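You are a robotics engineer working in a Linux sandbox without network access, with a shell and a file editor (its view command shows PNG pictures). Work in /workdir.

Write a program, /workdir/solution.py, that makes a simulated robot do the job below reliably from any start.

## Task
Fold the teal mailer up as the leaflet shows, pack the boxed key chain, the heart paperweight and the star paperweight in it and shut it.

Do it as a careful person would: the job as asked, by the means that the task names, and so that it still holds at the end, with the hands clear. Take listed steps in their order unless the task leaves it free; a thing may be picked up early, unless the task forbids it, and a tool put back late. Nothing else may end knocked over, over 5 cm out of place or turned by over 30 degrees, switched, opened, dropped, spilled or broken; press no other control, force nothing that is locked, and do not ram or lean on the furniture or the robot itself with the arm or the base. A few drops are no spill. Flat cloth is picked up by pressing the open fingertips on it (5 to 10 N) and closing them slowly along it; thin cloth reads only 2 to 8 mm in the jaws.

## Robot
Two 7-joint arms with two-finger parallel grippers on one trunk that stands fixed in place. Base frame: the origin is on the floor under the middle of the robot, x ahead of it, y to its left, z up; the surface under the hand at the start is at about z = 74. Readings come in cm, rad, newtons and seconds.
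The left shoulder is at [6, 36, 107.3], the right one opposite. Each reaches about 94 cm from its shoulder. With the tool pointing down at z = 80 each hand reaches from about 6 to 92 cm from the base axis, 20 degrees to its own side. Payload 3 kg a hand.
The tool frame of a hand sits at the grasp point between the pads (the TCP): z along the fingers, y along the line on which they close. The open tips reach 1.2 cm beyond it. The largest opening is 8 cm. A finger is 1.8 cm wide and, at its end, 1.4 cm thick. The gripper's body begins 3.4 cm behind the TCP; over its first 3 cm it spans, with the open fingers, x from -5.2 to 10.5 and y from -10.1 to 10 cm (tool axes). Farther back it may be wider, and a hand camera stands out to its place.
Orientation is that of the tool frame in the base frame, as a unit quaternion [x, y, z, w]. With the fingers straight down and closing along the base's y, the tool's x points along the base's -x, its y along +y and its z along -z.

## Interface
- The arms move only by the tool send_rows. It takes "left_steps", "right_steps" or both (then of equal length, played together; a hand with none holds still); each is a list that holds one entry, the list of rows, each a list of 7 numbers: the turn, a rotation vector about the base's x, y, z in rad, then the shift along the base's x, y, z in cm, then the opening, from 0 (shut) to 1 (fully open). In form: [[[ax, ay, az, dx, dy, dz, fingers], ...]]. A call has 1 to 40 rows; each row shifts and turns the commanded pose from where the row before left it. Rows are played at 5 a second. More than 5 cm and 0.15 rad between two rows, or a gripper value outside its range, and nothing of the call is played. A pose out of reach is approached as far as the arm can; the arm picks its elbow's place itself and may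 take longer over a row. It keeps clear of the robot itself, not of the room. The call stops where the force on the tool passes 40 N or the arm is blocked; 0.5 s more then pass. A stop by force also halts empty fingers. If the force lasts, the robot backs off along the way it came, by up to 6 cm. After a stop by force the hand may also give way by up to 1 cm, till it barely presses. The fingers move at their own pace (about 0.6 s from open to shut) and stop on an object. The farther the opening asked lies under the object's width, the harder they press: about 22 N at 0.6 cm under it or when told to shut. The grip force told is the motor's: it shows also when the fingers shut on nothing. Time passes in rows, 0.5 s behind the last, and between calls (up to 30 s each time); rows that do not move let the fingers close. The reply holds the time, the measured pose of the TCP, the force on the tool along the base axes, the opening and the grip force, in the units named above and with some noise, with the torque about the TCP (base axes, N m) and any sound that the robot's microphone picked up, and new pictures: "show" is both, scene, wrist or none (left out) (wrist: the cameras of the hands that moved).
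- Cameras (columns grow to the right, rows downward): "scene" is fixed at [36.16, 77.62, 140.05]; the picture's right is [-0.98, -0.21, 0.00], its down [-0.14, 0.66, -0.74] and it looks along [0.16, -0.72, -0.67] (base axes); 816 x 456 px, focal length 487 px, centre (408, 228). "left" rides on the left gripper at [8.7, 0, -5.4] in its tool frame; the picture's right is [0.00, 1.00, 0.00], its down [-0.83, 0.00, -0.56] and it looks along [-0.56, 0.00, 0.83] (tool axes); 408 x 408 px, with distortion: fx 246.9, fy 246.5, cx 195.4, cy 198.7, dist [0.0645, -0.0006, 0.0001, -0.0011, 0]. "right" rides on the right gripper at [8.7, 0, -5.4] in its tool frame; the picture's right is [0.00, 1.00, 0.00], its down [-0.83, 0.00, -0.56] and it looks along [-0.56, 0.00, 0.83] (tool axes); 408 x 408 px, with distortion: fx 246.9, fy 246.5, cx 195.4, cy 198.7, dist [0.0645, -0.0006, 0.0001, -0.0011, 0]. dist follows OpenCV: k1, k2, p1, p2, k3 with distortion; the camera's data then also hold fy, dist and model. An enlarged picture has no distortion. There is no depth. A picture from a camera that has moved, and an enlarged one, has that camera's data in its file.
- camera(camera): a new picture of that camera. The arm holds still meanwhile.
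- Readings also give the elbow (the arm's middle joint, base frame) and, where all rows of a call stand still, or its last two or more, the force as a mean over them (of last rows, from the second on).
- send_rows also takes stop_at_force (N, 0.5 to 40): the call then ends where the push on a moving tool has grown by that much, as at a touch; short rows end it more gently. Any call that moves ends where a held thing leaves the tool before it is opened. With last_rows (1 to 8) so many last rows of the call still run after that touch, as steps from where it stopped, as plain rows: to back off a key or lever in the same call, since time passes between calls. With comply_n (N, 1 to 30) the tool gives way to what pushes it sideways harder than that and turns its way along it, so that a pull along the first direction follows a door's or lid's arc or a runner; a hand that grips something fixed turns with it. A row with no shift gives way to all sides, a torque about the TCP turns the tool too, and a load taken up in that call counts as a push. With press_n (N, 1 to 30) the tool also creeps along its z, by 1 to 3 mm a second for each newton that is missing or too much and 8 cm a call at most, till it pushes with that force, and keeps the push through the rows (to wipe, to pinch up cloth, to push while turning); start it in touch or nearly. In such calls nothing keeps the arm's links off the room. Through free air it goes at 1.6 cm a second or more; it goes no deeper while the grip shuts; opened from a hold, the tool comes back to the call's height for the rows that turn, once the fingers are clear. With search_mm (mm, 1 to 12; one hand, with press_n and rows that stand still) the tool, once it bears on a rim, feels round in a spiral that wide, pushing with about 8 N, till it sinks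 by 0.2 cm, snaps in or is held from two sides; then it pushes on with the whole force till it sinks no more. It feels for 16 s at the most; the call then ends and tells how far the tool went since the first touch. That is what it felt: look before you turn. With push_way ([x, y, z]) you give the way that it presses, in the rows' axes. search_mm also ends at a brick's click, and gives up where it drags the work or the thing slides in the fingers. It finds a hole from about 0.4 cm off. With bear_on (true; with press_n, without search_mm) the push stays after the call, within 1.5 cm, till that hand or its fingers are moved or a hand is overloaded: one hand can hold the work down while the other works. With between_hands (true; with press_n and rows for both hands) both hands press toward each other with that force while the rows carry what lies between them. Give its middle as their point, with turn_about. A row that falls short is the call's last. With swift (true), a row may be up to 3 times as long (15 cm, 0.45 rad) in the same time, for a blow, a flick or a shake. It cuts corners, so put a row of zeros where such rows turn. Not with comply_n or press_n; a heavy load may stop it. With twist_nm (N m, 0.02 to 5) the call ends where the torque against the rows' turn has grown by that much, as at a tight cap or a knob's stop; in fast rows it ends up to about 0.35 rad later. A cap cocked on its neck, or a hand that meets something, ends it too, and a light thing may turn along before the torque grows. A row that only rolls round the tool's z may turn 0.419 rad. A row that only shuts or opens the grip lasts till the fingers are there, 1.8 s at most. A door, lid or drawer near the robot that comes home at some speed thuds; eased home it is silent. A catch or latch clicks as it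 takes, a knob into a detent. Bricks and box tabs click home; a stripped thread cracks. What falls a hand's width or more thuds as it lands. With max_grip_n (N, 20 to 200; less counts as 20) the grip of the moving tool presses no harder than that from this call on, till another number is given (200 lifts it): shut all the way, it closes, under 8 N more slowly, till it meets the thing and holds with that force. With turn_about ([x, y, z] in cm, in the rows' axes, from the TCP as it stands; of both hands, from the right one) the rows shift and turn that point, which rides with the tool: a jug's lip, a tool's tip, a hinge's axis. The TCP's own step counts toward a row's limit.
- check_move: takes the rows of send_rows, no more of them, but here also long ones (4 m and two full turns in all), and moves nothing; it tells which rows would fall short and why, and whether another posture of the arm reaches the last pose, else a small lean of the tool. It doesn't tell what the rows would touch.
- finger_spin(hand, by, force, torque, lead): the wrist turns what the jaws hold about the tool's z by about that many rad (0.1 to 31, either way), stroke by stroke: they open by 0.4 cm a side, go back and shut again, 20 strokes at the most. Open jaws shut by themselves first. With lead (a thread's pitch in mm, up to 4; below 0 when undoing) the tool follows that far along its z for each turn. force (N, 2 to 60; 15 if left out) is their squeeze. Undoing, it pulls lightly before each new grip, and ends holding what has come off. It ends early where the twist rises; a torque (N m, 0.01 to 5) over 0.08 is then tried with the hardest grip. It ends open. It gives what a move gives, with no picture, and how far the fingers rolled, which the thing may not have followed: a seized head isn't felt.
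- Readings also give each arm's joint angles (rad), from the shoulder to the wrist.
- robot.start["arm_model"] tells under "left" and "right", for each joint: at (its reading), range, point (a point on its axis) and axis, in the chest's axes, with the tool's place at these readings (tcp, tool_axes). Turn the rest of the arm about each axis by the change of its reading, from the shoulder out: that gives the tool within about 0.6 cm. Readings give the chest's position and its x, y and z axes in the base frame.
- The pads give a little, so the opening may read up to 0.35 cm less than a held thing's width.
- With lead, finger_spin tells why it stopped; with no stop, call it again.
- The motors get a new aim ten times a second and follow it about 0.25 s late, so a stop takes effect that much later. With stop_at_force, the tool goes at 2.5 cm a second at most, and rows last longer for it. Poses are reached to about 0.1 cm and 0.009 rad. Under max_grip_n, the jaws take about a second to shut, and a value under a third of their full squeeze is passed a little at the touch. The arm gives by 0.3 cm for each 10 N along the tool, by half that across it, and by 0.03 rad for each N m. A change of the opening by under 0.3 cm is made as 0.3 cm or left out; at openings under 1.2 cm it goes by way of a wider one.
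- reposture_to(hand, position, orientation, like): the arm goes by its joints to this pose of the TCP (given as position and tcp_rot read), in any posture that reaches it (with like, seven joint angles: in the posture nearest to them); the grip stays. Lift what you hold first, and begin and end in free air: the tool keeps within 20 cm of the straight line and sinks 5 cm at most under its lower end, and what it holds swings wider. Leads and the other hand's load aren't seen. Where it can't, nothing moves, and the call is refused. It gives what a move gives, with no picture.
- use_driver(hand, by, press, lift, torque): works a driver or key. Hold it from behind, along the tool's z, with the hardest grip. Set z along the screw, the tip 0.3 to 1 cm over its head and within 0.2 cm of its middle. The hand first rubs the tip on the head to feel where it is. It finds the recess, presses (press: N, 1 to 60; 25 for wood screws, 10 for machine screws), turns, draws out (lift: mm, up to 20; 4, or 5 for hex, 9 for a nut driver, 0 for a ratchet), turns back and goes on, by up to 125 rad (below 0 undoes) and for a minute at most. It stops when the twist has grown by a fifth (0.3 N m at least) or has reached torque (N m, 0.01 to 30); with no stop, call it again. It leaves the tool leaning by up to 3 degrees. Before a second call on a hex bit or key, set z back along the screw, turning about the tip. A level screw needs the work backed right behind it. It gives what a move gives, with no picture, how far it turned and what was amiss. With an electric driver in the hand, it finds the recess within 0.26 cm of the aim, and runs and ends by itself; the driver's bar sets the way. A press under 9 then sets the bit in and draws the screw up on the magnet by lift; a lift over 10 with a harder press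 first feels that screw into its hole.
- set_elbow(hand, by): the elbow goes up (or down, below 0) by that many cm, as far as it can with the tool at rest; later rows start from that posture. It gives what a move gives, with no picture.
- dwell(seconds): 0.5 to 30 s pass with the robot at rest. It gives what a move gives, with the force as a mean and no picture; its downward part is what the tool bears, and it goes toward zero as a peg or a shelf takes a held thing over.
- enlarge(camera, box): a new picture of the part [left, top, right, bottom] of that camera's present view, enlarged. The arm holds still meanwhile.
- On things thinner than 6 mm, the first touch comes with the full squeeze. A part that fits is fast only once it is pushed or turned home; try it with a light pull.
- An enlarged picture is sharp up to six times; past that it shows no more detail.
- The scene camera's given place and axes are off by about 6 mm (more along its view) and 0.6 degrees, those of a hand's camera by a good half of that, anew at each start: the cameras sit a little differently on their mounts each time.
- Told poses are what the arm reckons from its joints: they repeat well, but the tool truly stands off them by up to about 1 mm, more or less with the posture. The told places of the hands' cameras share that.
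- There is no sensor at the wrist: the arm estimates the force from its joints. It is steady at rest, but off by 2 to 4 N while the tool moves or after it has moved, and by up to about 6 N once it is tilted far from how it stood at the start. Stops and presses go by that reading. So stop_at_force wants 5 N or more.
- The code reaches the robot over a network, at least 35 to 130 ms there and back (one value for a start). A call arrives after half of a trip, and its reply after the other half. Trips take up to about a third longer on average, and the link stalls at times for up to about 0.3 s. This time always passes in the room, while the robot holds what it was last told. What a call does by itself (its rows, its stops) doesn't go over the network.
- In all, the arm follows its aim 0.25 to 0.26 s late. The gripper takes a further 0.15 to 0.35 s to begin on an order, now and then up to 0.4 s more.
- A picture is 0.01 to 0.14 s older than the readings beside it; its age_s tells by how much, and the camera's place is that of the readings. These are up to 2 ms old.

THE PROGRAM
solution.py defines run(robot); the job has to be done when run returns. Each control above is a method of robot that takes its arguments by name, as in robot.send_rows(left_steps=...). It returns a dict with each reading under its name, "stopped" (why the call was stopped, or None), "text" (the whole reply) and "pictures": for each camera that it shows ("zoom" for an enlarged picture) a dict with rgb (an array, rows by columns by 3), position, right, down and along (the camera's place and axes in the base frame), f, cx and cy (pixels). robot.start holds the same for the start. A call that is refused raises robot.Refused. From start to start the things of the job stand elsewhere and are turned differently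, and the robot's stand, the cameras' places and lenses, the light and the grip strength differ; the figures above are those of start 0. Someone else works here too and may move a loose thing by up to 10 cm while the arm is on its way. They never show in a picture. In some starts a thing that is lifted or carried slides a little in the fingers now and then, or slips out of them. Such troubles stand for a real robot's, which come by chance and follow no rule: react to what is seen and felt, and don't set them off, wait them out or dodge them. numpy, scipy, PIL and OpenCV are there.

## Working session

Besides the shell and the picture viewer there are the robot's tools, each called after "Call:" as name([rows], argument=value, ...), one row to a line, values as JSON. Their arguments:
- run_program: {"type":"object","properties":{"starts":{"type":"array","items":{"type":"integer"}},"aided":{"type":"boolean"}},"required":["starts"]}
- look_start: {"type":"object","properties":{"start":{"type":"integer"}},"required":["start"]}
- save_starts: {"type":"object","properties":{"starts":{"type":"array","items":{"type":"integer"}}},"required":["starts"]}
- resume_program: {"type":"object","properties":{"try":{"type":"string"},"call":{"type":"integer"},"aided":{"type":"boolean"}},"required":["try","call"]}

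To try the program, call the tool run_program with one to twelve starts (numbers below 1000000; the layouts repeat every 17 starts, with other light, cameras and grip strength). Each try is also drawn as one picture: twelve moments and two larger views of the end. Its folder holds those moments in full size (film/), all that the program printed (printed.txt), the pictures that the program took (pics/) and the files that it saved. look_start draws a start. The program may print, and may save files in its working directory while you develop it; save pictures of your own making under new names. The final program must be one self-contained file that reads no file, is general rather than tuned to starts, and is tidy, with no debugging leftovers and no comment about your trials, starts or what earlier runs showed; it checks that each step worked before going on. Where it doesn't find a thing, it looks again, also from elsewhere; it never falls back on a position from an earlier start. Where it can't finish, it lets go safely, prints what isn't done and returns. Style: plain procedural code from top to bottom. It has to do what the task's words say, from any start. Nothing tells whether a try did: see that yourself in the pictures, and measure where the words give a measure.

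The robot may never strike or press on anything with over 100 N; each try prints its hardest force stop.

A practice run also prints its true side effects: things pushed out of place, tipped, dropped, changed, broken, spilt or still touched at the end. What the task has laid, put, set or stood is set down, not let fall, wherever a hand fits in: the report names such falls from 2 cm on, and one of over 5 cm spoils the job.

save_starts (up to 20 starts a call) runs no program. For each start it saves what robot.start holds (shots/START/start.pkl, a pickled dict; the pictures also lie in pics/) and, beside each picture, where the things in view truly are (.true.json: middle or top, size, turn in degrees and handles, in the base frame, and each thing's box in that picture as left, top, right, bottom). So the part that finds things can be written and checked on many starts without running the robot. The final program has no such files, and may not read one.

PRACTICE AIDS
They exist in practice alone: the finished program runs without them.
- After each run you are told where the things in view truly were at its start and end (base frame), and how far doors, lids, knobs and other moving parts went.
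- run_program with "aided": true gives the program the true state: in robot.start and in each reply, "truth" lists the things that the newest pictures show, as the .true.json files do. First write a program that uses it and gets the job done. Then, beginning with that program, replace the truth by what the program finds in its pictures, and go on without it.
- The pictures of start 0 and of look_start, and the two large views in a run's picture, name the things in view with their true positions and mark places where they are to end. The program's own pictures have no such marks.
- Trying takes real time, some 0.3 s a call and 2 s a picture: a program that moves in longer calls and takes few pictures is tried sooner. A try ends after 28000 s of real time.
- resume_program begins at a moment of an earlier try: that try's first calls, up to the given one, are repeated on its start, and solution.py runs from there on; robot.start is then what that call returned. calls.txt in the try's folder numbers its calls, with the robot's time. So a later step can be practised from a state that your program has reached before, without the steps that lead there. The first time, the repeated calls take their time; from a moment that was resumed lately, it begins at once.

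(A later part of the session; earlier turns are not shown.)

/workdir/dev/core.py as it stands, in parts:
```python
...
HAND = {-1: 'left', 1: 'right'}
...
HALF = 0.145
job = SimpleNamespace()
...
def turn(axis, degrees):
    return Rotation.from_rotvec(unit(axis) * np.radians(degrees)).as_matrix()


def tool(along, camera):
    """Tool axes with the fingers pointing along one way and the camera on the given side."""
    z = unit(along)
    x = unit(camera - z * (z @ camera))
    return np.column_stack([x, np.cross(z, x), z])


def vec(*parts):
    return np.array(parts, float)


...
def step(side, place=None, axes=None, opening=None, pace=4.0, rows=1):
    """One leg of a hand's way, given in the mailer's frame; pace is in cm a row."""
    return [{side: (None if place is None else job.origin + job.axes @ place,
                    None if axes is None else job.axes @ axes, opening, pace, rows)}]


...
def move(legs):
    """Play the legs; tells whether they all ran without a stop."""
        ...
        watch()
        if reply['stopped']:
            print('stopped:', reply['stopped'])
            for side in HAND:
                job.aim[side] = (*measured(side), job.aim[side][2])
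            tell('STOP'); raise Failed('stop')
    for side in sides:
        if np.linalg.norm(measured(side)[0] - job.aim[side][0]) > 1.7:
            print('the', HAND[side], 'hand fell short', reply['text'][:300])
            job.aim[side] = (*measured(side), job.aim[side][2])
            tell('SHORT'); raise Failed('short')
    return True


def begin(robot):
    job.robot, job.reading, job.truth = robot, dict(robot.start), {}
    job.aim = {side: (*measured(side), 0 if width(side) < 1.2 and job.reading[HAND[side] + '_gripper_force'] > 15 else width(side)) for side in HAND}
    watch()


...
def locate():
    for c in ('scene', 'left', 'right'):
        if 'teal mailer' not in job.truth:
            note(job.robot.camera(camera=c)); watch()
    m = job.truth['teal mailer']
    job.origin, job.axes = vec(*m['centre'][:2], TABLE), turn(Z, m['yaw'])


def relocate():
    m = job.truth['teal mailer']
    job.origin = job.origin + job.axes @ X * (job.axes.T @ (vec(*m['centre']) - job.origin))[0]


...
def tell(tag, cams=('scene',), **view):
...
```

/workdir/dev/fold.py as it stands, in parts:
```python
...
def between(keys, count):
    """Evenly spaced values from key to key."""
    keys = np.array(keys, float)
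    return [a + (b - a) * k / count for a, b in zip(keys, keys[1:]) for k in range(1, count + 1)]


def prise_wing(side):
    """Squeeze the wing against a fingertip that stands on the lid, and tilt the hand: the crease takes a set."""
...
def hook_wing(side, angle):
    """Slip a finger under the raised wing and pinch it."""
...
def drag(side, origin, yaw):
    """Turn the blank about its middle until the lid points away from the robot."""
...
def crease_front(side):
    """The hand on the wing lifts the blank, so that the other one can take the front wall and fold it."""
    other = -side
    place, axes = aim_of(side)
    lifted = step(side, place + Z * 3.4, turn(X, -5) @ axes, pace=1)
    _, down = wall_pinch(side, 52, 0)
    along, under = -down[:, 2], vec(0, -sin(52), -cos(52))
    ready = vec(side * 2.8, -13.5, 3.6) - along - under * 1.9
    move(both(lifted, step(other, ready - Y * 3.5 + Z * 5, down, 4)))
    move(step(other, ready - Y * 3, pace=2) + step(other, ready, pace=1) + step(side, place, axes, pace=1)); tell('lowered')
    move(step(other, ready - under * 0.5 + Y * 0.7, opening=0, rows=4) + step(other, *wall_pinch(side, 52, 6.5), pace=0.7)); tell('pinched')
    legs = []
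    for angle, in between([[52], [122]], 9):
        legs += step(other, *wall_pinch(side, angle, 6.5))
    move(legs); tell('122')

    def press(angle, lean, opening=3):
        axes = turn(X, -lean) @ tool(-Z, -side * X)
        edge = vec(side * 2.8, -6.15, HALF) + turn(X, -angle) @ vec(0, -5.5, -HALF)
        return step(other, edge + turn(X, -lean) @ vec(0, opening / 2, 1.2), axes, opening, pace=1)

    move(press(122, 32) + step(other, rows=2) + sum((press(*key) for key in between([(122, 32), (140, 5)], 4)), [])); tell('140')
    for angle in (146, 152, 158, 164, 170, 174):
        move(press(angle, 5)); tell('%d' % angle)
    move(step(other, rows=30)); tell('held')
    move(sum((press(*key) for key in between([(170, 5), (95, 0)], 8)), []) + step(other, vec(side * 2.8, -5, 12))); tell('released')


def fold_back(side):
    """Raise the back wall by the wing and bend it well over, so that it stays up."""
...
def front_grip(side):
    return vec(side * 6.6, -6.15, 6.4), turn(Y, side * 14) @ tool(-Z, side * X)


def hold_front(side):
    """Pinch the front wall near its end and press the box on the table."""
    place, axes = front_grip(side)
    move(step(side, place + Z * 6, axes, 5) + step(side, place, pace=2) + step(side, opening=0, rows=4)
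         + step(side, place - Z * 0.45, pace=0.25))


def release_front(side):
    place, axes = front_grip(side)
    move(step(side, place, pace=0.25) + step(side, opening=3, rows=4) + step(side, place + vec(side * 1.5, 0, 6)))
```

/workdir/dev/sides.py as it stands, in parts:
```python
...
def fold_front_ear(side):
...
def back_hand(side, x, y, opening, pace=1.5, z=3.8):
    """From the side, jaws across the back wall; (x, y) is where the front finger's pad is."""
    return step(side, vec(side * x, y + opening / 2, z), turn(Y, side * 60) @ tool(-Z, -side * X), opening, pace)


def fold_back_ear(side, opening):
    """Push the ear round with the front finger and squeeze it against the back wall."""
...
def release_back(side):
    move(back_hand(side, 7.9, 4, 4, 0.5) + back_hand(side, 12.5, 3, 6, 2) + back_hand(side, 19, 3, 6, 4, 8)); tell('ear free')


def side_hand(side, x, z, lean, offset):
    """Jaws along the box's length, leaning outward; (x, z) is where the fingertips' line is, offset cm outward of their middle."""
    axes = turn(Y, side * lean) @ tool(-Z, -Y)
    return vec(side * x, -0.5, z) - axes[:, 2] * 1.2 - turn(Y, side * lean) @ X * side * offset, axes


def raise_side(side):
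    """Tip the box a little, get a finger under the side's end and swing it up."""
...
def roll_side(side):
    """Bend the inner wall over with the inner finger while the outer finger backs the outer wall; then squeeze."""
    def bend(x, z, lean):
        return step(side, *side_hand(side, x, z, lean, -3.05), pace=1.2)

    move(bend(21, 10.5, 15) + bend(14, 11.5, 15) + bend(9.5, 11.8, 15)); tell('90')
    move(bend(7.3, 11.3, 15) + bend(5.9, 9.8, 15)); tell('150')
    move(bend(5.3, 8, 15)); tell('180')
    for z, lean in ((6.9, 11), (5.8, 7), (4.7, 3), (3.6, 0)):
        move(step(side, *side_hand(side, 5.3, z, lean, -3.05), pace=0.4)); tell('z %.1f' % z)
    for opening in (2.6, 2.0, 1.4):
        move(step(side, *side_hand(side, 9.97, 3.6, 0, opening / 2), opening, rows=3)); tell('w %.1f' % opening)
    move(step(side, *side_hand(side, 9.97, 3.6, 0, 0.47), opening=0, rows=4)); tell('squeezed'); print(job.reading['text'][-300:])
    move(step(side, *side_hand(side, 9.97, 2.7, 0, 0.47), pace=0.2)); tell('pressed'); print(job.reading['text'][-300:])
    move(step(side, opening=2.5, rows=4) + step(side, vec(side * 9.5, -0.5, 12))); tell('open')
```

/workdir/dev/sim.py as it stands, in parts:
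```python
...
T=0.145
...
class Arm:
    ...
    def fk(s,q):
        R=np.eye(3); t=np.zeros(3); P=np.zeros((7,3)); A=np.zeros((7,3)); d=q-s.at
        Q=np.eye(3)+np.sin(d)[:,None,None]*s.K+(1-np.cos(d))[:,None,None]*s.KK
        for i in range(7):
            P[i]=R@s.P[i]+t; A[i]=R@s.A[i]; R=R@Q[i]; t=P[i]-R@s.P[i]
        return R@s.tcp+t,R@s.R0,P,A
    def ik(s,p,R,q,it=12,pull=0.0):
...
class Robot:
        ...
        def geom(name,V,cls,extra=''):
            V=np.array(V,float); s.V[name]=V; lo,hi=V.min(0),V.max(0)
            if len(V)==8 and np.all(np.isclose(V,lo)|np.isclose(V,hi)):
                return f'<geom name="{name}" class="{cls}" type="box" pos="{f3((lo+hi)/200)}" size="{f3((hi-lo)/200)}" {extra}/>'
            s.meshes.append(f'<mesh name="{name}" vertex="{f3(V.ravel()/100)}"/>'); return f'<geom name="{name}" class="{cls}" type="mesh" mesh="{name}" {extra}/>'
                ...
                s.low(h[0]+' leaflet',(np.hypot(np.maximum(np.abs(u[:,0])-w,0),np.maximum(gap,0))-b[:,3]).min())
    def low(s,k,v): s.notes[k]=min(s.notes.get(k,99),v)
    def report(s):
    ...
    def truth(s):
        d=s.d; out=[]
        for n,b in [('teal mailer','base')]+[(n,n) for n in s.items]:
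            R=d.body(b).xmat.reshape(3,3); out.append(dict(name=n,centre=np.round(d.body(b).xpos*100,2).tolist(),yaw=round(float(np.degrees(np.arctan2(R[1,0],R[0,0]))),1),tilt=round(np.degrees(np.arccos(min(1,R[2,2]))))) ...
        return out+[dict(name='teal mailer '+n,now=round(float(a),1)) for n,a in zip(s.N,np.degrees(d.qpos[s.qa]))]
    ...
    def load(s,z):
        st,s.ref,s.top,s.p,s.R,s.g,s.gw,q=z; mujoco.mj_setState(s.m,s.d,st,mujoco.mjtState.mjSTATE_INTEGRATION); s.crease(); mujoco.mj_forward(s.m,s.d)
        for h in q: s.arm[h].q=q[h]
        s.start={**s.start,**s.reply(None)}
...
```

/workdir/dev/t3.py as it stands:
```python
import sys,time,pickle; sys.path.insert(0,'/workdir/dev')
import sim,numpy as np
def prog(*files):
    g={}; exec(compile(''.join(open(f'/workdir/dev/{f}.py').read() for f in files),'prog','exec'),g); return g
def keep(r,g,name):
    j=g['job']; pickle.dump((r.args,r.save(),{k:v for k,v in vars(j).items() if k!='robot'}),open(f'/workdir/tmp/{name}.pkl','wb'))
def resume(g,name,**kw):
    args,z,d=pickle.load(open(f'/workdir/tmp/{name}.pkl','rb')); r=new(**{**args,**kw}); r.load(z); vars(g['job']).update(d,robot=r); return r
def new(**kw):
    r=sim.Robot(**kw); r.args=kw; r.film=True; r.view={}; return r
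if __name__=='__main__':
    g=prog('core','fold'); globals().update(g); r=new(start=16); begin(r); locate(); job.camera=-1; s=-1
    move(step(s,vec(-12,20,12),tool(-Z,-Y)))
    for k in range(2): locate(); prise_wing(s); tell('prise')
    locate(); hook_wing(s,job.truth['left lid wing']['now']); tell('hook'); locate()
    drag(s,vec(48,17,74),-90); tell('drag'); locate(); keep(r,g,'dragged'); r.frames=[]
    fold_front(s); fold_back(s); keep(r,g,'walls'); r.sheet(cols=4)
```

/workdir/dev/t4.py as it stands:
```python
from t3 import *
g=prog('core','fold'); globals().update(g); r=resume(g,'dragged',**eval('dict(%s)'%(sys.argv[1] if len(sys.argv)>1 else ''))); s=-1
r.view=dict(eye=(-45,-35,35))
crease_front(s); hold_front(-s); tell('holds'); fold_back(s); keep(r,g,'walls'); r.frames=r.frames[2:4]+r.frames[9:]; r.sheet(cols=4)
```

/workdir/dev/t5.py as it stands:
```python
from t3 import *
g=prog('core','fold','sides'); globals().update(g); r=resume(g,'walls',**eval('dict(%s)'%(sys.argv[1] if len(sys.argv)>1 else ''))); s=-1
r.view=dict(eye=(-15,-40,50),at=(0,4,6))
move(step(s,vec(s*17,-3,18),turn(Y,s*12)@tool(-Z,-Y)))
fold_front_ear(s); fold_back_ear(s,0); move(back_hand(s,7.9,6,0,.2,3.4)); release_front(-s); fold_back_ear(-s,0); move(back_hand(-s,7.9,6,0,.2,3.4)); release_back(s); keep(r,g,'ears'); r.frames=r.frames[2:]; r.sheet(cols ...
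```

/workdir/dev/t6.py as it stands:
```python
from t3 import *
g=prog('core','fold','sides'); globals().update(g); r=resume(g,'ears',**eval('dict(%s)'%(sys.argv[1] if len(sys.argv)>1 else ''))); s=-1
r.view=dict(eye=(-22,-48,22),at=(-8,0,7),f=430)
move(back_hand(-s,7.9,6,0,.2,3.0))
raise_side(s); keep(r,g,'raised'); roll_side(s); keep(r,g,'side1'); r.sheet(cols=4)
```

```bash
cd /workdir/dev; python - <<'E'
s=open('sides.py').read()
a=s.index("    for z, lean in ((6.9, 11)")
s=s[:a]+'''    move(bend(5.3, 5.8, 7)); tell('240')
    move(bend(5.3, 3.6, 0)); tell('down')
    move(step(side, *side_hand(side, 9.97, 3.6, 0, 1), 2, rows=3)); tell('w 2')
    move(step(side, *side_hand(side, 9.97, 2.7, 0, 1), pace=0.3)); tell('pressed'); print(job.reading['text'][-200:])
    move(step(side, *side_hand(side, 9.97, 2.7, 0, 0.65), 1.3, rows=3)); tell('w 1.3'); print(job.reading['text'][-200:])
    move(step(side, *side_hand(side, 9.97, 2.7, 0, 0.47), opening=0, rows=4)); tell('squeezed'); print(job.reading['text'][-200:])
    move(step(side, *side_hand(side, 9.97, 2.5, 0, 0.47), pace=0.2)); tell('pressed'); print(job.reading['text'][-200:])
    move(step(side, opening=2.5, rows=4)); tell('open'); print(job.reading['text'][-200:])
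    move(step(side, vec(side * 9.5, -0.5, 12))); tell('off')
'''
s=s.replace("    move(bend(21, 10.5, 15) + bend(14, 11.5, 15)","    move(bend(21, 9.5, 15) + bend(14, 11.5, 15)")
open('sides.py','w').write(s)
E
python t6.py | cut -c1-100 | grep -v '^$'
```

```text
#39 129 under: d 0.3,-0.2,0.7 0/3 | lid-70 lbe105 lo2 rfe-40 rw19 ro3 | L -0,0,-0 w6.51 R 0,-0,-0 w0
#40 131 down: d 0.2,-0.2,0.2 0/0 | lo11 lt6 li5 ro0 | L 0,0,-0 w6.50 R 6,-0,12 w0.28 R.palm>r lid wi
#41 135 upright: d 0.2,-0.2,0.2 0/0 | lw47 lo89 lt8 li7 | L -0,0,1 w6.51 R 6,-0,12 w0.28 R.palm>r li
#42 138 let go: d 0.2,-0.2,0.2 0/0 | lbe104 lo48 lt0 li0 | L 0,0,0 w3.30 R 6,-0,12 w0.28 R.palm>r li
#43 141 90: d 0.2,-0.2,0.2 0/0 | lo88 lt4 li4 | L -0,0,-0 w3.29 R 6,-0,11 w0.28 R.palm>r lid wing:3 
#44 143 150: d 0.2,-0.2,0.1 0/0 | lo90 lt38 li23 | L -2,0,2 w3.28 R 6,-0,11 w0.28 R.palm>r lid wing:
#45 144 180: d 0.2,-0.2,0.1 0/0 | lt58 li36 | L -2,0,5 w3.28 R 6,-0,11 w0.28 R.palm>r lid wing:3 R.b
#46 145 240: d 0.2,-0.2,0.1 0/0 | lbe97 lo88 lt74 li57 | L 0,-0,2 w3.33 R 6,-0,11 w0.28 R.palm>r lid
#47 146 down: d 0.2,-0.2,0.1 0/0 | lbe93 lt71 li80 | L 1,-0,1 w3.32 R 6,-0,11 w0.28 R.palm>r lid win
#48 147 w 2: d 0.1,-0.2,0.1 0/0 | lbe90 lt66 li98 | L 2,-0,1 w2.08 R 3,-0,11 w0.28 R.palm>r lid wing
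#49 148 pressed: d 0.1,-0.2,0.1 0/0 | li100 | L 2,-0,17 w2.06 R 3,-0,10 w0.28 R.palm>r lid wing:4 R.
#50 149 w 1.3: d 0.1,-0.2,0.1 0/0 | lo89 lt64 li106 | L 9,-0,17 w1.77 R 3,-0,10 w0.28 R.palm>r lid w
#51 151 squeezed: d 0.1,-0.2,0.1 0/0 | li116 | L 4,-0,17 w0.99 R 3,-0,10 w0.28 R.palm>r lid wing:3 R
#52 152 pressed: d 0.1,-0.2,0.1 0/0 | lt62 li117 | L 4,-0,24 w0.93 R 3,-0,10 w0.28 R.palm>r lid wing
#53 153 open: d 0.1,-0.2,0.1 0/0 | lt63 li106 | L 3,-0,23 w2.56 R 3,-0,10 w0.28 R.palm>r lid wing:3 
#54 154 off: d 0.1,-0.2,0.2 0/0 | lbe92 lo49 lt41 li69 | L 0,0,0 w2.50 R 2,-0,10 w0.28 R.palm>r lid 
```

```bash
cd /workdir/dev; python - <<'E'
s=open('sides.py').read()
s=s.replace("""    return step(side, vec(side * x, y + opening / 2, z), turn(Y, side * 60) @ tool(-Z, -side * X), opening, pace)""","""    return step(side, vec(side * x, y + opening / 2 + 0.3, z), turn(X, -2.5) @ turn(Y, side * 60) @ tool(-Z, -side * X), opening, pace)""")
s=s.replace("10.8, 0","10.5, 0")
open('sides.py','w').write(s)
s=open('fold.py').read()
s=s.replace("return vec(side * 6.6, -6.15, 6.4), turn(Y, side * 14) @ tool(-Z, side * X)","return vec(side * 6.6, -6.5, 6.4), turn(X, 3) @ turn(Y, side * 14) @ tool(-Z, side * X)")
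s=s.replace("(146, 152, 158, 164, 170, 174)","(146, 152, 157, 162, 166)").replace("[(170, 5), (95, 0)]","[(166, 5), (88, 0)]")
open('fold.py','w').write(s)
E
(python t4.py | tail -6; python t5.py | tail -5;  python t6.py) | cut -c1-100 | grep -v '^$'
```

```text
#11  55 held: d 0.1,0.3,0.1 1/0 |  | L -1,3,3 w0.27 R 0,-3,5 w3.07 
#12  58 released: d 0.1,0.2,0.2 1/0 | F96 lfe-36 rfe-36 | L -1,2,3 w0.27 R 0,0,0 w3.00 
#13  60 holds: d 0.1,0.1,0.2 1/0 | F86 | L 0,-1,3 w0.27 R -1,2,14 w0.27 
#15  71 138: d 0.1,-0.0,0.1 1/0 | B135 lid-98 lfe-33 lw29 rfe-33 | L -5,-0,5 w0.27 R -0,1,12 w0.27 
#16  76 80: d 0.2,0.1,0.1 0/0 | B78 lid-50 lw60 | L -1,1,1 w0.27 R -0,1,10 w0.27 [arms 1.0] [l q6 0.
#17  78 free: d 0.2,0.1,0.2 0/0 | B70 lw53 | L 0,0,0 w4.00 R -0,1,10 w0.27 
#30 112 ear 40: d -0.0,-0.3,0.2 -2/0 | rbe42 | L -1,-0,12 w0.28 R 0,1,0 w-0.33 L.bracket>l lid wing:
#31 115 ear 100: d 0.1,-0.0,0.2 -0/0 | rbe118 rw14 | L -2,1,12 w0.28 R 3,-0,-1 w6.50 L.bracket>l lid
#32 116 ear 130: d 0.3,0.3,0.4 1/1 | rbe140 rw18 | L -4,2,13 w0.28 R 4,-1,-1 w5.51 L.bracket>l lid w
#33 119 ear squeezed: d 0.2,0.0,0.3 -0/1 | rbe180 rw22 | L -3,1,12 w0.28 R 2,-0,-1 w0.28 L.bracket>l
#35 122 ear free: d 0.0,0.1,0.2 -0/0 | lbe107 | L 0,0,0 w6.00 R 1,0,2 w0.28 L.bracket>l lid wing:2 R
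#38 128 under: d 0.3,-0.1,0.7 0/3 | lid-71 lfe87 lbe105 lo2 rw19 ro3 | L -0,0,-0 w6.50 R 0,-0,-0 w0.
#39 130 down: d 0.3,-0.1,0.2 0/0 | lo11 lt6 li5 ro0 | L 0,0,-0 w6.50 R 6,0,12 w0.28 R.palm>r lid win
#40 134 upright: d 0.3,-0.1,0.1 0/0 | lfe90 lw47 lo89 lt8 li7 | L -0,0,1 w6.51 R 6,0,11 w0.28 R.palm
#41 137 let go: d 0.3,-0.1,0.2 0/0 | lbe104 lo48 lt0 li0 | L 0,0,0 w3.30 R 6,0,11 w0.28 R.palm>r lid
#42 140 90: d 0.3,-0.1,0.2 0/0 | lo88 lt4 li4 | L -0,0,-0 w3.29 R 6,0,11 w0.28 R.palm>r lid wing:4 R
#43 142 150: d 0.3,-0.1,0.1 0/0 | lo90 lt38 li23 | L -1,0,2 w3.28 R 6,0,11 w0.28 R.palm>r lid wing:3
#44 143 180: d 0.3,-0.1,0.1 0/0 | lt74 li18 | L -0,0,3 w3.31 R 6,0,10 w0.28 R.palm>r lid wing:3 R.br
#45 144 240: d 0.2,-0.1,0.1 0/0 | lbe95 lt96 li33 | L 1,0,3 w3.32 R 5,-0,10 w0.28 R.palm>r lid wing:
#46 145 down: d 0.2,-0.1,0.1 0/0 | lbe91 li54 | L 1,-0,1 w3.33 R 5,0,10 w0.28 R.palm>r lid wing:3 R.
#47 146 w 2: d 0.2,-0.1,0.2 0/0 | li70 | L 2,-0,0 w2.03 R 4,0,10 w0.28 R.palm>r lid wing:3 R.bracket
#48 147 pressed: d 0.2,-0.1,0.1 0/0 | lt93 li76 | L 1,-0,9 w2.03 R 4,0,10 w0.28 R.palm>r lid wing:3 
#49 148 w 1.3: d 0.1,-0.1,0.1 0/0 | lbe90 lt90 li80 | L 9,0,10 w1.72 R 2,-0,10 w0.28 R.palm>r lid wi
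#50 150 squeezed: d 0.1,-0.1,0.1 0/0 | lt87 li85 | L 10,0,10 w1.56 R 0,-1,10 w0.28 R.palm>r lid wing
#51 151 pressed: d 0.1,-0.1,0.1 0/0 |  | L 9,0,17 w1.51 R 0,-1,10 w0.28 R.palm>r lid wing:3 R.bracke
#52 152 open: d 0.0,-0.1,0.1 0/0 | li86 | L 5,0,17 w2.50 R 0,-1,9 w0.28 R.palm>r lid wing:3 R.bracke
#53 153 off: d 0.1,-0.1,0.2 0/0 | lbe92 lo47 lt54 li49 | L 0,0,0 w2.50 R 0,-1,9 w0.28 R.palm>r lid w
```

```bash
cd /workdir/dev; python - <<'E'
s=open('sides.py').read()
a=s.index("    move(step(side, *side_hand(side, 9.97, 3.6, 0, 1), 2, rows=3))")
s=s[:a]+'''    move(step(side, *side_hand(side, 9.97, 3.6, 0, 1), 2, rows=3)); tell('w 2')
    move(step(side, *side_hand(side, 9.97, 3.6, 0, 0.65), 1.3, rows=3)); tell('w 1.3'); print(job.reading['text'][-200:])
    move(step(side, *side_hand(side, 9.97, 3.6, 0, 0.47), opening=0, rows=4)); tell('squeezed'); print(job.reading['text'][-200:])
    move(step(side, *side_hand(side, 9.97, 2.7, 0, 0.47), pace=0.2)); tell('pressed'); print(job.reading['text'][-200:])
    move(step(side, opening=2.5, rows=4)); tell('open'); print(job.reading['text'][-200:])
    move(step(side, vec(side * 9.5, -0.5, 12))); tell('off')
'''
open('sides.py','w').write(s)
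s=open('sim.py').read()
s=s.replace("    def low(s,k,v)","""    def contacts(s,least=.3):
        d=s.d; f=np.zeros(6); out={}; R=d.body('base').xmat.reshape(3,3)
        for i in range(d.ncon):
            a,b=d.contact.geom[i]; mujoco.mj_contactForce(s.m,d,i,f)
            if f[0]>least and 'table' not in s.gn[a]: out.setdefault(s.gn[a]+' | '+s.gn[b],[]).append('%.1f@%s'%(f[0],np.round(R.T@(d.contact.pos[i]-d.body('base').xpos)*100,2).tolist()))
        return '\\n'.join('   '+k+' '+' '.join(v[:3]) for k,v in out.items())
    def low(s,k,v)""")
open('sim.py','w').write(s)
E
cat > t7.py <<'E'
from t3 import *
g=prog('core','fold','sides'); t0=g['tell']
def tell(tag,*a,**k):
    t0(tag)
    if tag in sys.argv[1:]: print('\n'.join(l for l in r.contacts().split('\n') if 'right' not in l))
g['tell']=tell; globals().update(g); r=resume(g,'raised'); roll_side(-1); keep(r,g,'side1')
E
python t7.py squeezed pressed | cut -c1-130 | grep -v '^$' | tail -22
```

```text
#47 146 w 2: d 0.2,-0.1,0.2 0/0 | li70 | L 2,-0,0 w2.03 R 4,0,10 w0.28 R.palm>r lid wing:3 R.bracket>r lid wing:4 [r table 2.3] [r
#48 147 w 1.3: d 0.1,-0.1,0.1 0/0 | lbe90 lt90 li80 | L 5,1,1 w1.62 R 0,-1,10 w0.28 R.palm>r lid wing:4 R.bracket>r lid wing:4 [r 
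#49 149 squeezed: d 0.1,-0.0,0.2 0/0 | lid-69 lt78 li102 rw12 | L 1,-0,8 w0.90 R 1,0,2 w0.28 R.palm>r lid wing:3 R.bracket>r lid w
   left front ear#1 | left outer wall#0 0.4@[-9.68, -0.41, 0.84]
   left outer wall#0 | left front ear#2 0.4@[-9.68, -0.41, 0.84]
   left front ear#1 | left inner wall#0 2.2@[-9.36, -5.57, 0.76]
   left front ear#2 | left inner wall#0 2.4@[-9.36, -5.57, 0.76] 2.4@[-9.36, -5.55, 0.36]
   left back ear#1 | left inner wall#0 2.4@[-9.36, 5.57, 0.78]
   left back ear#2 | left inner wall#0 2.6@[-9.36, 5.55, 0.38]
   left outer wall#0 | left tip#a 13.6@[-9.98, 0.48, 5.61] 11.0@[-9.98, -1.32, 5.61] 3.7@[-9.98, 0.47, 3.71]
   left tip#b | left inner wall#0 8.0@[-9.08, 0.47, 3.71] 8.0@[-9.08, -1.33, 3.71] 8.6@[-9.08, -1.32, 5.61]
#50 150 pressed: d 0.1,-0.0,0.2 0/0 | lt98 li83 | L 1,-0,27 w0.90 R 1,0,2 w0.28 R.palm>r lid wing:3 R.bracket>r lid wing:5 [r tabl
   left wall top#0 | left front ear#0 7.2@[-9.36, -5.95, 7.13]
   left front ear#1 | left inner wall#0 2.0@[-9.36, -5.58, 0.76]
   left front ear#2 | left inner wall#0 2.4@[-9.36, -5.56, 0.36]
   left wall top#0 | left back ear#0 2.7@[-9.36, 5.95, 7.12]
   left back ear#1 | left inner wall#0 2.1@[-9.36, 5.58, 0.78]
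   left back ear#2 | left inner wall#0 2.6@[-9.36, 5.56, 0.38]
   left outer wall#0 | left tip#a 16.2@[-9.98, 0.48, 5.37] 13.3@[-9.98, -1.32, 5.36] 1.5@[-9.98, 0.48, 3.47]
   left tip#b | left inner wall#0 16.4@[-9.07, -1.33, 5.36] 16.4@[-9.07, 0.47, 5.37]
#51 152 open: d 0.1,-0.0,0.2 0/0 | lt93 li86 | L 1,0,9 w2.50 R 1,0,3 w0.28 R.palm>r lid wing:4 R.bracket>r lid wing:5 L.palm>l wal
#52 153 off: d 0.1,-0.0,0.2 0/0 |  | L 0,0,0 w2.50 R 1,0,2 w0.28 R.palm>r lid wing:3 R.bracket>r lid wing:5 [r table 2.3] [r q6 0.
```

```bash
cd /workdir/dev; python t5.py | grep -o '\[[^]]*\]' | sort | uniq | tr '\n' ' '; cat > m1.py <<'E'


def run(robot):
    begin(robot); locate(); job.camera = -1; s = -1
    if robot.start['time_s'] < 5:
        move(step(s, vec(-12, 20, 12), tool(-Z, -Y))); tell('over')
        for k in range(2):
            locate(); prise_wing(s); tell('prise', ('scene', 'left'))
        locate(); hook_wing(s, job.truth['left lid wing']['now']); tell('hook'); locate()
        drag(s, vec(48, 17, 74), -90); tell('drag'); locate()
    crease_front(s); hold_front(-s); tell('holds'); fold_back(s); relocate()
    move(step(s, vec(s * 17, -3, 18), turn(Y, s * 12) @ tool(-Z, -Y)))
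    fold_front_ear(s); fold_back_ear(s, 0); move(back_hand(s, 7.9, 6, 0, .2, 3.4)); release_front(-s); tell('front free')
    fold_back_ear(-s, 0); move(back_hand(-s, 7.9, 6, 0, .2, 3.3)); release_back(s); move(back_hand(-s, 7.9, 6, 0, .2, 3.0)); relocate()
    raise_side(s); roll_side(s)
E
cat core.py fold.py sides.py m1.py > ../solution.py
```

```text
[arms 2.4] [l q4 0.6] [l q4 1.1] [r SHORT -0.9] [r SHORT -1.5] [r q6 0.0] [r q6 0.1] [r q6 0.2] [r q6 0.3] [r table 2.5] [r table 3.0] 
```

Call:
resume_program(try="032_start16", call=23, aided=true)

```text
start 16: the program crashed; ended at 48 s after 9 calls; force stops 0; side effects: mailer front is still touched; mailer left dust is still touched; picture: runs/039_start16/film.png
truly, at the start (base frame, cm): teal mailer middle [47.7, 18.1, 74.1], turned -97.0 degrees; boxed key chain middle [43.9, -17.2, 74.8], turned -28.0 degrees; teal mailer inside top [48.1, 18.1, 74.3], turned -97.0 degrees; heart paperweight middle [59.8, -3.9, 74.8], turned 58.0 degrees; star paperweight middle [68.2, -5.8, 74.8], turned -126.0 degrees; teal mailer left back ear middle [58.7, 29.2, 74.1], turned to 0.0 degrees (shut 90.0, open 0.0); teal mailer back wall middle [57.4, 17.0, 74.1], turned to -0.0 degrees (shut 90.0, open 0.0); teal mailer left lid wing middle [68.3, 27.2, 74.1], turned to 0.0 degrees (shut 90.0, open 0.0); teal mailer left outer wall middle [49.2, 31.5, 74.1], turned to 0.0 degrees (shut 90.0, open 0.0); teal mailer lid middle [67.0, 15.8, 74.1], turned to -0.0 degrees (shut 90.0, open 0.0); teal mailer left wall top middle [49.7, 35.5, 74.1], turned to 0.0 degrees (shut 90.0, open 0.0); teal mailer left inner wall middle [50.2, 39.4, 74.1], turned to 0.0 degrees (shut 90.0, open 0.0); teal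 mailer tuck flap middle [76.2, 14.7, 74.1], turned to -0.0 degrees (shut 90.0, open 0.0); teal mailer left front ear middle [39.5, 31.4, 74.1], turned to -0.0 degrees (shut 90.0, open 0.0); teal mailer right back ear middle [55.8, 4.8, 74.1], turned to 0.0 degrees (shut 90.0, open 0.0); teal mailer right lid wing middle [65.6, 4.5, 74.1], turned to 0.0 degrees (shut 90.0, open 0.0)
truly, at the end (base frame, cm): teal mailer middle [48.0, 17.0, 74.1], turned -90.0 degrees; boxed key chain middle [43.9, -17.2, 74.8], turned -28.0 degrees; teal mailer inside top [48.4, 17.0, 74.3], turned -90.0 degrees; teal mailer left lid wing middle [67.4, 27.0, 76.6], turned to 64.2 degrees (shut 90.0, open 0.0); teal mailer front wall middle [43.0, 17.0, 77.6], turned to 107.7 degrees (shut 90.0, open 0.0); teal mailer left front ear middle [42.9, 29.2, 77.5], turned to 0.0 degrees (shut 90.0, open 0.0); teal mailer left back ear middle [57.6, 29.3, 74.2], turned to 0.3 degrees (shut 90.0, open 0.0); teal mailer left outer wall middle [48.0, 30.5, 74.2], turned to 0.4 degrees (shut 90.0, open 0.0); teal mailer lid middle [67.5, 17.1, 74.1], turned to 0.0 degrees (shut 90.0, open 0.0); teal mailer back wall middle [57.8, 17.0, 74.1], turned to -0.0 degrees (shut 90.0, open 0.0); teal mailer tuck flap middle [76.7, 17.1, 74.2], turned to 0.0 degrees (shut 90.0, open 0.0); teal mailer right front ear middle [43.0, 4.7, 77.5], turned to 0.4 degrees (shut 90.0, open 0.0); teal mailer left wall top middle [48.0, 34.5, 74.2], turned to -0.1 degrees (shut 90.0, open 0.0); teal mailer left inner wall middle [47.9, 38.4, 74.2], turned to -0.1 degrees (shut 90.0, open 0.0); teal mailer right lid wing middle [67.5, 5.6, 74.2], turned to 1.3 degrees (shut 90.0, open 0.0); teal mailer right inner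 wall middle [48.1, -4.4, 74.2], turned to 0.4 degrees (shut 90.0, open 0.0)
truly, parts that move: teal mailer left back ear turns from 90 (shut) to 0 (open) degrees: 0 at the start, 0 to 0.3 on the way, 0.3 at the end; teal mailer back wall turns from 90 (shut) to 0 (open) degrees: -0 at the start, -0.7 to 2.9 on the way, -0 at the end; teal mailer left lid wing turns from 90 (shut) to 0 (open) degrees: 0 at the start, 0 to 64.8 on the way, 64.2 at the end; teal mailer left outer wall turns from 90 (shut) to 0 (open) degrees: 0 at the start, -0.1 to 0.4 on the way, 0.4 at the end; teal mailer lid turns from 90 (shut) to 0 (open) degrees: -0 at the start, -2.8 to 3.8 on the way, 0 at the end; teal mailer left wall top turns from 90 (shut) to 0 (open) degrees: 0 at the start, -0.1 to 0 on the way, -0.1 at the end; teal mailer left inner wall turns from 90 (shut) to 0 (open) degrees: 0 at the start, -0.1 to 0 on the way, -0.1 at the end; teal mailer tuck flap turns from 90 (shut) to 0 (open) degrees: -0 at the start, -0.5 to 1 on the way, 0 at the end
#3  42 lowered: d 0.0,0.2,1.4 0/7 | lw64 lid4 B3 | L -0,-2,6 w0.23 R 0,-1,-1 w4.01 
#5  44 pinched: d 0.0,0.3,0.2 0/0 | lid0 B0 F49 | L -1,4,4 w0.23 R 3,-4,0 w0.25 
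#7  47 122: d 0.1,0.1,0.1 0/0 | F118 | L -0,1,4 w0.23 R 2,0,7 w0.25 
the right hand fell short time_s: 48.1
left_position: [68.53, 28.43, 79.66]
left_tcp_rot: [-0.002, 0.976, -0.216, 0.0]
left_ft_force: [1.2, 0.5, 3.8]
left_moment: [0.05, 0.22, -0.4]
left_grip_width: 0.23
left_gripper_force: 36.2
left_joint angles: [-0.171, 0.684, 0.237, 1.876, 0.489, 0.648, -0.384]
left_elbow: [32.1, 38.62, 
#9  48 SHORT: d 0.1,0.1,0.1 0/0 | F108 | L -0,1,4 w0.23 R 2,-1,5 w2.99 
Traceback (most recent call last):
  File "solution.py", line 380, in run
    crease_front(s); hold_front(-s); tell('holds'); fold_back(s); relocate()
    ~~~~~~~~~~~~^^^
  File "solution.py", line 249, in crease_front
    move(press(122, 32) + step(other, rows=2) + sum((press(*key) for key in between([(122, 32), (140, 5)], 4)), [])); tell('140')
    ~~~~^^^^^^^^^^^^^^^^^^^^^^^^^^^^^^^^^^^^^^^^^^^^^^^^^^^^^^^^^^^^^^^^^^^^^^^^^^^^^^^^^^^^^^^^^^^^^^^^^^^^^^^^^^^^
  File "solution.py", line 109, in move
    tell('SHORT'); raise Failed('short')
                   ^^^^^^^^^^^^^^^^^^^^^
<run_path>.Failed: short
```

```bash
cd /workdir; tail -8 runs/039_start16/calls.txt; ls runs/039_start16/pics; python - <<'E'
import cv2,glob
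f=sorted(glob.glob('/workdir/runs/039_start16/pics/*scene.png'))
import numpy as np
cv2.imwrite('/workdir/tmp/a.png',np.hstack([cv2.imread(x)[:, 100:700] for x in f[-2:]]))
E
```

```text
25 42.1 s send_rows
26 42.2 s camera
27 44.1 s send_rows
28 44.2 s camera
29 46.6 s send_rows
30 46.8 s camera
31 48.1 s send_rows
32 48.2 s camera
030_scene.json
030_scene.png
034_scene.json
034_scene.png
036_scene.json
036_scene.png
038_scene.json
038_scene.png
040_scene.json
040_scene.png
```

View /workdir/tmp/a.png

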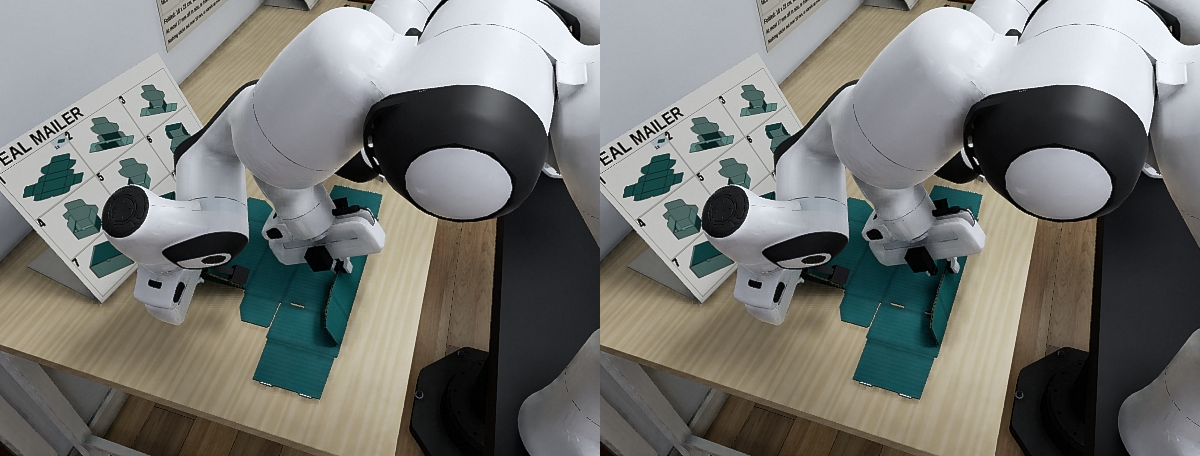

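```bash
cd /workdir/dev; sed -i "s/print('the', HAND\[side\], 'hand fell short', reply\['text'\]\[:300\])/print('the', HAND[side], 'hand fell short', reply['text'][reply['text'].find('chest axes'):][60:500])/" core.py; cat > k1.py <<'E'
from t3 import *
g=prog('core'); globals().update(g)
st=pickle.load(open('/workdir/shots/16/start.pkl','rb'))
A={s:sim.Arm(st['arm_model'][HAND[s]],np.array(st['chest position'])) for s in HAND}
print(A[1].rng.T, A[1].at, np.round(A[1].P,1),np.round(A[1].A,2))
M=turn(Z,-90)
def reach(s,o,p,R):
    a=A[s]; q=a.at.copy(); p0,R0,_,_=a.fk(q); P=vec(*o,74)+M@p; Rr=M@R; w=Rotation.from_matrix(Rr@R0.T).as_rotvec()
    for t in np.linspace(0,1,25): q,e,er=a.ik(p0+(P-p0)*t,Rotation.from_rotvec(w*t).as_matrix()@R0,q,pull=.02)
    return q,e,er
for s in (-1,1):
  for o in ((38,1),(38,27),(46,1),(46,14),(46,27),(54,1),(54,27)):
    q,e,er=reach(s,o,vec(s*7.9,6.3,3.3),turn(Y,s*60)@tool(-Z,-s*X)); print(s,o,np.round(q,2),'%.2f %.2f'%(e,er))
E
python k1.py
```

```text
[[-2.86234 -1.72788 -2.86234  0.10472 -2.86234 -0.57596 -3.64774]
 [ 2.86234  1.72788  2.86234  3.03687  2.86234  3.12414  2.07694]] [ 0.17942 -0.03211  0.07889  2.23769  0.00314  0.93602  0.25587] [[  6.  -36.  107.3]
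 [  6.  -36.  107.3]
 [  5.  -36.2 138.9]
 [ 13.  -34.1 139.2]
 [ 47.6 -25.  123. ]
 [ 47.6 -25.  123. ]
 [ 56.1 -22.7 112.3]] [[ 0.    0.    1.  ]
 [-0.18  0.98  0.  ]
 [-0.03 -0.01  1.  ]
 [-0.26  0.97 -0.  ]
 [ 0.78  0.2  -0.59]
 [-0.25  0.97 -0.  ]
 [ 0.   -0.   -1.  ]]
-1 (38, 1) [-0.01  0.54  0.36  2.41  1.73  0.82  0.2 ] 0.00 0.00
-1 (38, 27) [-0.32  0.5  -0.01  2.43  1.14  1.13  0.21] 0.02 0.00
-1 (46, 1) [-0.07  0.65  0.37  2.2   1.54  0.79  0.37] 0.00 0.00
-1 (46, 14) [-0.2   0.59  0.2   2.27  1.34  0.97  0.36] 0.02 0.00
-1 (46, 27) [-0.33  0.61  0.04  2.2   1.11  1.15  0.35] 0.01 0.00
-1 (54, 1) [-0.08  0.78  0.37  1.96  1.36  0.79  0.55] 0.00 0.00
-1 (54, 27) [-0.34  0.74  0.09  1.95  1.06  1.17  0.5 ] 0.01 0.00
1 (38, 1) [0.1  0.54 0.29 2.39 1.78 0.84 0.21] 0.00 0.00
1 (38, 27) [0.37 0.9  0.57 1.82 1.99 0.41 0.27] 0.00 0.00
1 (46, 1) [0.04 0.65 0.31 2.18 1.6  0.81 0.38] 0.00 0.00
1 (46, 14) [0.16 0.79 0.46 1.97 1.7  0.6  0.42] 0.00 0.00
1 (46, 27) [0.31 1.01 0.6  1.65 1.63 0.38 0.55] 0.00 0.00
1 (54, 1) [0.   0.78 0.32 1.94 1.41 0.81 0.55] 0.00 0.00
1 (54, 27) [0.32 1.11 0.53 1.42 1.31 0.45 0.85] 0.00 0.00
```

```bash
cd /workdir/dev; python - <<'E'
s=open('fold.py').read()
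s=s.replace("between([[52], [122]], 9)","between([[52], [108]], 7)").replace("tell('122')","tell('108')")
s=s.replace("def press(angle, lean, opening=3):","def press(angle, lean, x=0, opening=3):").replace("edge = vec(side * 2.8, -6.15, HALF) + turn(X, -angle)","edge = vec(side * x, -6.15, HALF) + turn(X, -angle)")
s=s.replace("move(press(122, 32) + step(other, rows=2) + sum((press(*key) for key in between([(122, 32), (140, 5)], 4)), []))","move(press(108, 18, 2.8) + step(other, rows=2) + sum((press(*key) for key in between([(108, 18, 2.8), (140, 0, 0)], 5)), []))")
s=s.replace("press(angle, 5)","press(angle, 0)").replace("[(166, 5), (88, 0)]","[(166, 0), (88, 0)]").replace("vec(side * 2.8, -5, 12)","vec(0, -5, 12)")
s+='''

def hover(side):
    return step(side, vec(side * 18, -3, 17), turn(Y, side * 15) @ tool(-Z, -Y))
'''
open('fold.py','w').write(s)
s=open('m1.py').read()
s=s.replace("move(step(s, vec(s * 17, -3, 18), turn(Y, s * 12) @ tool(-Z, -Y)))","move(hover(s))").replace("tell('front free')","tell('front free'); move(hover(-s))")
open('m1.py','w').write(s)
E
cat > t8.py <<'E'
from t3 import *
g=prog('core','fold','sides','m1'); globals().update(g); r=resume(g,'dragged'); r.start['time_s']=30; run(r); keep(r,g,'side1')
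E
python t8.py | cut -c1-200 | sed 's/L.bracket>l lid wing:.//; s/R.palm>r lid wing:.//; s/R.bracket>r lid wing:.//' | grep -v '^$'; cat core.py fold.py sides.py m1.py > ../solution.py
```

```text
#2  38 lowered: d -0.0,0.1,1.3 0/7 | F2 B4 lid3 | L -1,-0,4 w0.27 R -0,-0,-0 w4.01 R.shank>front wall:0
#3  40 pinched: d -0.0,-0.2,0.6 0/4 | F46 lid-0 | L -0,-6,5 w0.27 R -1,4,0 w0.28 R.shank>front wall:4
#4  42 108: d 0.0,0.1,0.6 0/4 | F105 | L 0,1,4 w0.27 R 0,-4,1 w0.27 
#5  44 140: d 0.9,0.7,0.2 3/0 | F134 B-0 | L 0,2,4 w0.27 R -1,-2,2 w3.04 
#6  45 146: d 0.9,0.7,0.1 3/0 | F139 lfe-6 rfe-6 | L 0,2,4 w0.27 R -1,-3,6 w3.07 
#7  46 152: d 0.9,0.7,0.1 3/0 | F144 lfe-19 rfe-19 | L 0,2,4 w0.27 R -1,-4,10 w3.09 
#8  46 157: d 0.9,0.7,0.1 3/0 | F150 lfe-36 rfe-36 | L 0,2,3 w0.27 R -2,-2,9 w3.05 
#9  47 162: d 0.9,0.7,0.1 3/0 | F157 lfe-50 rfe-50 | L 0,2,3 w0.27 R -2,-1,8 w3.02 
#10  48 166: d 0.9,0.7,0.1 3/0 | F161 lfe-60 rfe-60 | L 0,2,3 w0.27 R -2,0,7 w3.00 
#11  55 held: d 0.9,0.6,0.1 3/0 |  | L 0,2,3 w0.27 R -1,-1,6 w3.02 
#12  57 released: d 0.7,0.5,0.2 2/0 | F96 lfe-34 rfe-34 | L 1,1,3 w0.27 R 0,0,0 w3.00 
#13  60 holds: d 0.6,0.2,0.2 2/0 | F85 | L 2,-3,2 w0.27 R -3,4,14 w0.28 
#15  70 138: d 0.5,-0.1,0.1 3/0 | B133 lid-97 lfe-31 lw27 rfe-31 | L -1,-2,7 w0.28 R -2,2,12 w0.28 
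#16  76 80: d 0.5,0.0,0.1 2/0 | B75 lid-48 lw60 | L 0,0,2 w0.27 R -2,3,11 w0.28 [arms 0.4] [l q6 0.5]
#17  78 free: d 0.5,0.0,0.2 2/0 | B68 lid-50 lw53 | L 0,0,0 w4.00 R -2,3,10 w0.28 
#19  81 ear ready: d 0.0,0.0,0.2 2/0 |  | L 0,0,0 w-0.32 R -1,3,10 w0.28 [l q4 0.7]
#20  86 ear in: d 0.2,0.2,0.2 1/0 | B65 lid-53 lfe158 lw50 | L -1,1,0 w-0.33 R -0,2,9 w0.27 L.shank>l front ear:1 [arms 1.7] [l q4 1.1]
#21  88 ear free: d 0.2,0.2,0.2 1/0 | lfe93 rfe-30 | L 0,0,0 w-0.32 R -0,3,9 w0.27 [arms 2.9]
#22  92 ear ready: d 0.2,0.2,0.2 1/0 |  | L 0,0,0 w-0.32 R -0,3,8 w0.27 
#23  94 ear 40: d 0.2,0.0,0.2 1/0 | B85 lfe91 lbe47 lw48 | L -0,1,0 w-0.33 R 0,2,8 w0.27 
#24  97 ear 100: d 0.2,0.0,0.2 1/0 | B69 lid-55 lbe108 | L -1,0,0 w6.50 R 0,2,7 w0.27 
#25  98 ear 130: d 0.3,0.1,0.1 0/0 | B65 lbe128 | L -1,-0,0 w5.50 R 0,2,7 w0.27 
#26 101 ear squeezed: d 0.2,0.0,0.1 1/0 | B86 lid-73 lbe180 | L -0,1,1 w0.28 R 0,1,7 w0.27 L.shank>back wall:2 
#28 104 front free: d 0.2,-0.2,0.2 -0/0 | F86 lfe89 | L 3,-1,13 w0.28 R 0,0,0 w3.00 
#30 112 ear ready: d 0.2,-0.2,0.2 -0/0 |  | L 3,-1,12 w0.28 R -0,-0,1 w-0.32  R.bump>heart paperweight:1
#31 113 ear 40: d -0.1,-0.7,0.2 -3/0 | rbe36 | L 3,-3,12 w0.28 R 1,2,1 w-0.33  R.shank>r back ear:0
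#32 116 ear 100: d 0.1,-0.3,0.3 -1/1 | F88 lfe88 rbe120 rw14 | L -0,-1,12 w0.28 R 3,-0,-1 w6.51  
#33 117 ear 130: d 0.3,-0.0,0.4 0/2 | lo2 rbe143 rw18 | L -2,0,13 w0.28 R 4,-1,-1 w5.52  
#34 120 ear squeezed: d 0.2,-0.1,0.4 0/1 | rbe180 rw20 | L -2,-1,12 w0.28 R 1,-1,-2 w0.28  
#36 123 ear free: d 0.1,0.0,0.2 -0/0 | lbe107 lo0 | L 0,0,0 w6.00 R 1,0,2 w0.28   
#39 130 under: d 0.3,-0.1,0.8 0/3 | lbe105 lo2 rw19 ro3 | L 0,0,-0 w6.50 R 0,-0,-0 w0.28  
#40 131 down: d 0.2,-0.1,0.2 0/0 | lid-72 lw47 lo11 lt6 li5 ro0 | L 0,0,-0 w6.50 R 5,0,9 w0.28  
#41 136 upright: d 0.2,-0.1,0.1 0/0 | lfe90 lo89 lt8 li7 | L -0,0,1 w6.51 R 5,-0,9 w0.28  
#42 138 let go: d 0.2,-0.1,0.2 0/0 | lbe104 lo48 lt0 li0 | L 0,0,0 w3.30 R 5,-0,8 w0.28  
#43 142 90: d 0.2,-0.1,0.1 0/0 | lo88 lt5 li4 | L -0,0,-0 w3.29 R 5,-0,8 w0.28   L.shank>l inner wall:1
#44 143 150: d 0.2,-0.1,0.1 0/0 | lo90 lt41 li22 | L -2,0,2 w3.26 R 5,-0,8 w0.28  
#45 144 180: d 0.2,-0.1,0.1 0/0 | lt77 li18 | L -1,0,3 w3.29 R 5,-0,8 w0.28  
#46 145 240: d 0.2,-0.1,0.1 0/0 | lbe94 lt97 li34 | L 1,0,3 w3.33 R 4,-1,8 w0.28  
#47 146 down: d 0.1,-0.1,0.1 0/0 | lbe91 li55 | L 1,-0,1 w3.32 R 4,-0,8 w0.28  
#48 147 w 2: d 0.1,-0.1,0.1 0/0 | li70 | L 1,-0,1 w2.03 R 3,0,7 w0.28  
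#49 148 w 1.3: d -0.0,-0.1,0.1 0/0 | lt90 li80 | L 5,1,2 w1.65 R -0,-0,7 w0.28  
#50 150 squeezed: d 0.0,-0.1,0.1 0/0 | lt81 li99 | L 2,-0,3 w0.89 R 1,-0,7 w0.28  
#51 151 pressed: d 0.0,-0.1,0.1 0/0 | lt92 li89 | L 2,-0,26 w0.90 R 1,-0,7 w0.28  
#52 153 open: d 0.0,-0.1,0.1 0/0 | li86 | L -0,-0,13 w2.50 R 1,-0,7 w0.28   L.palm>l wall top:7
#53 154 off: d 0.0,-0.1,0.1 0/0 |  | L 0,0,0 w2.50 R 1,-0,7 w0.28  
```

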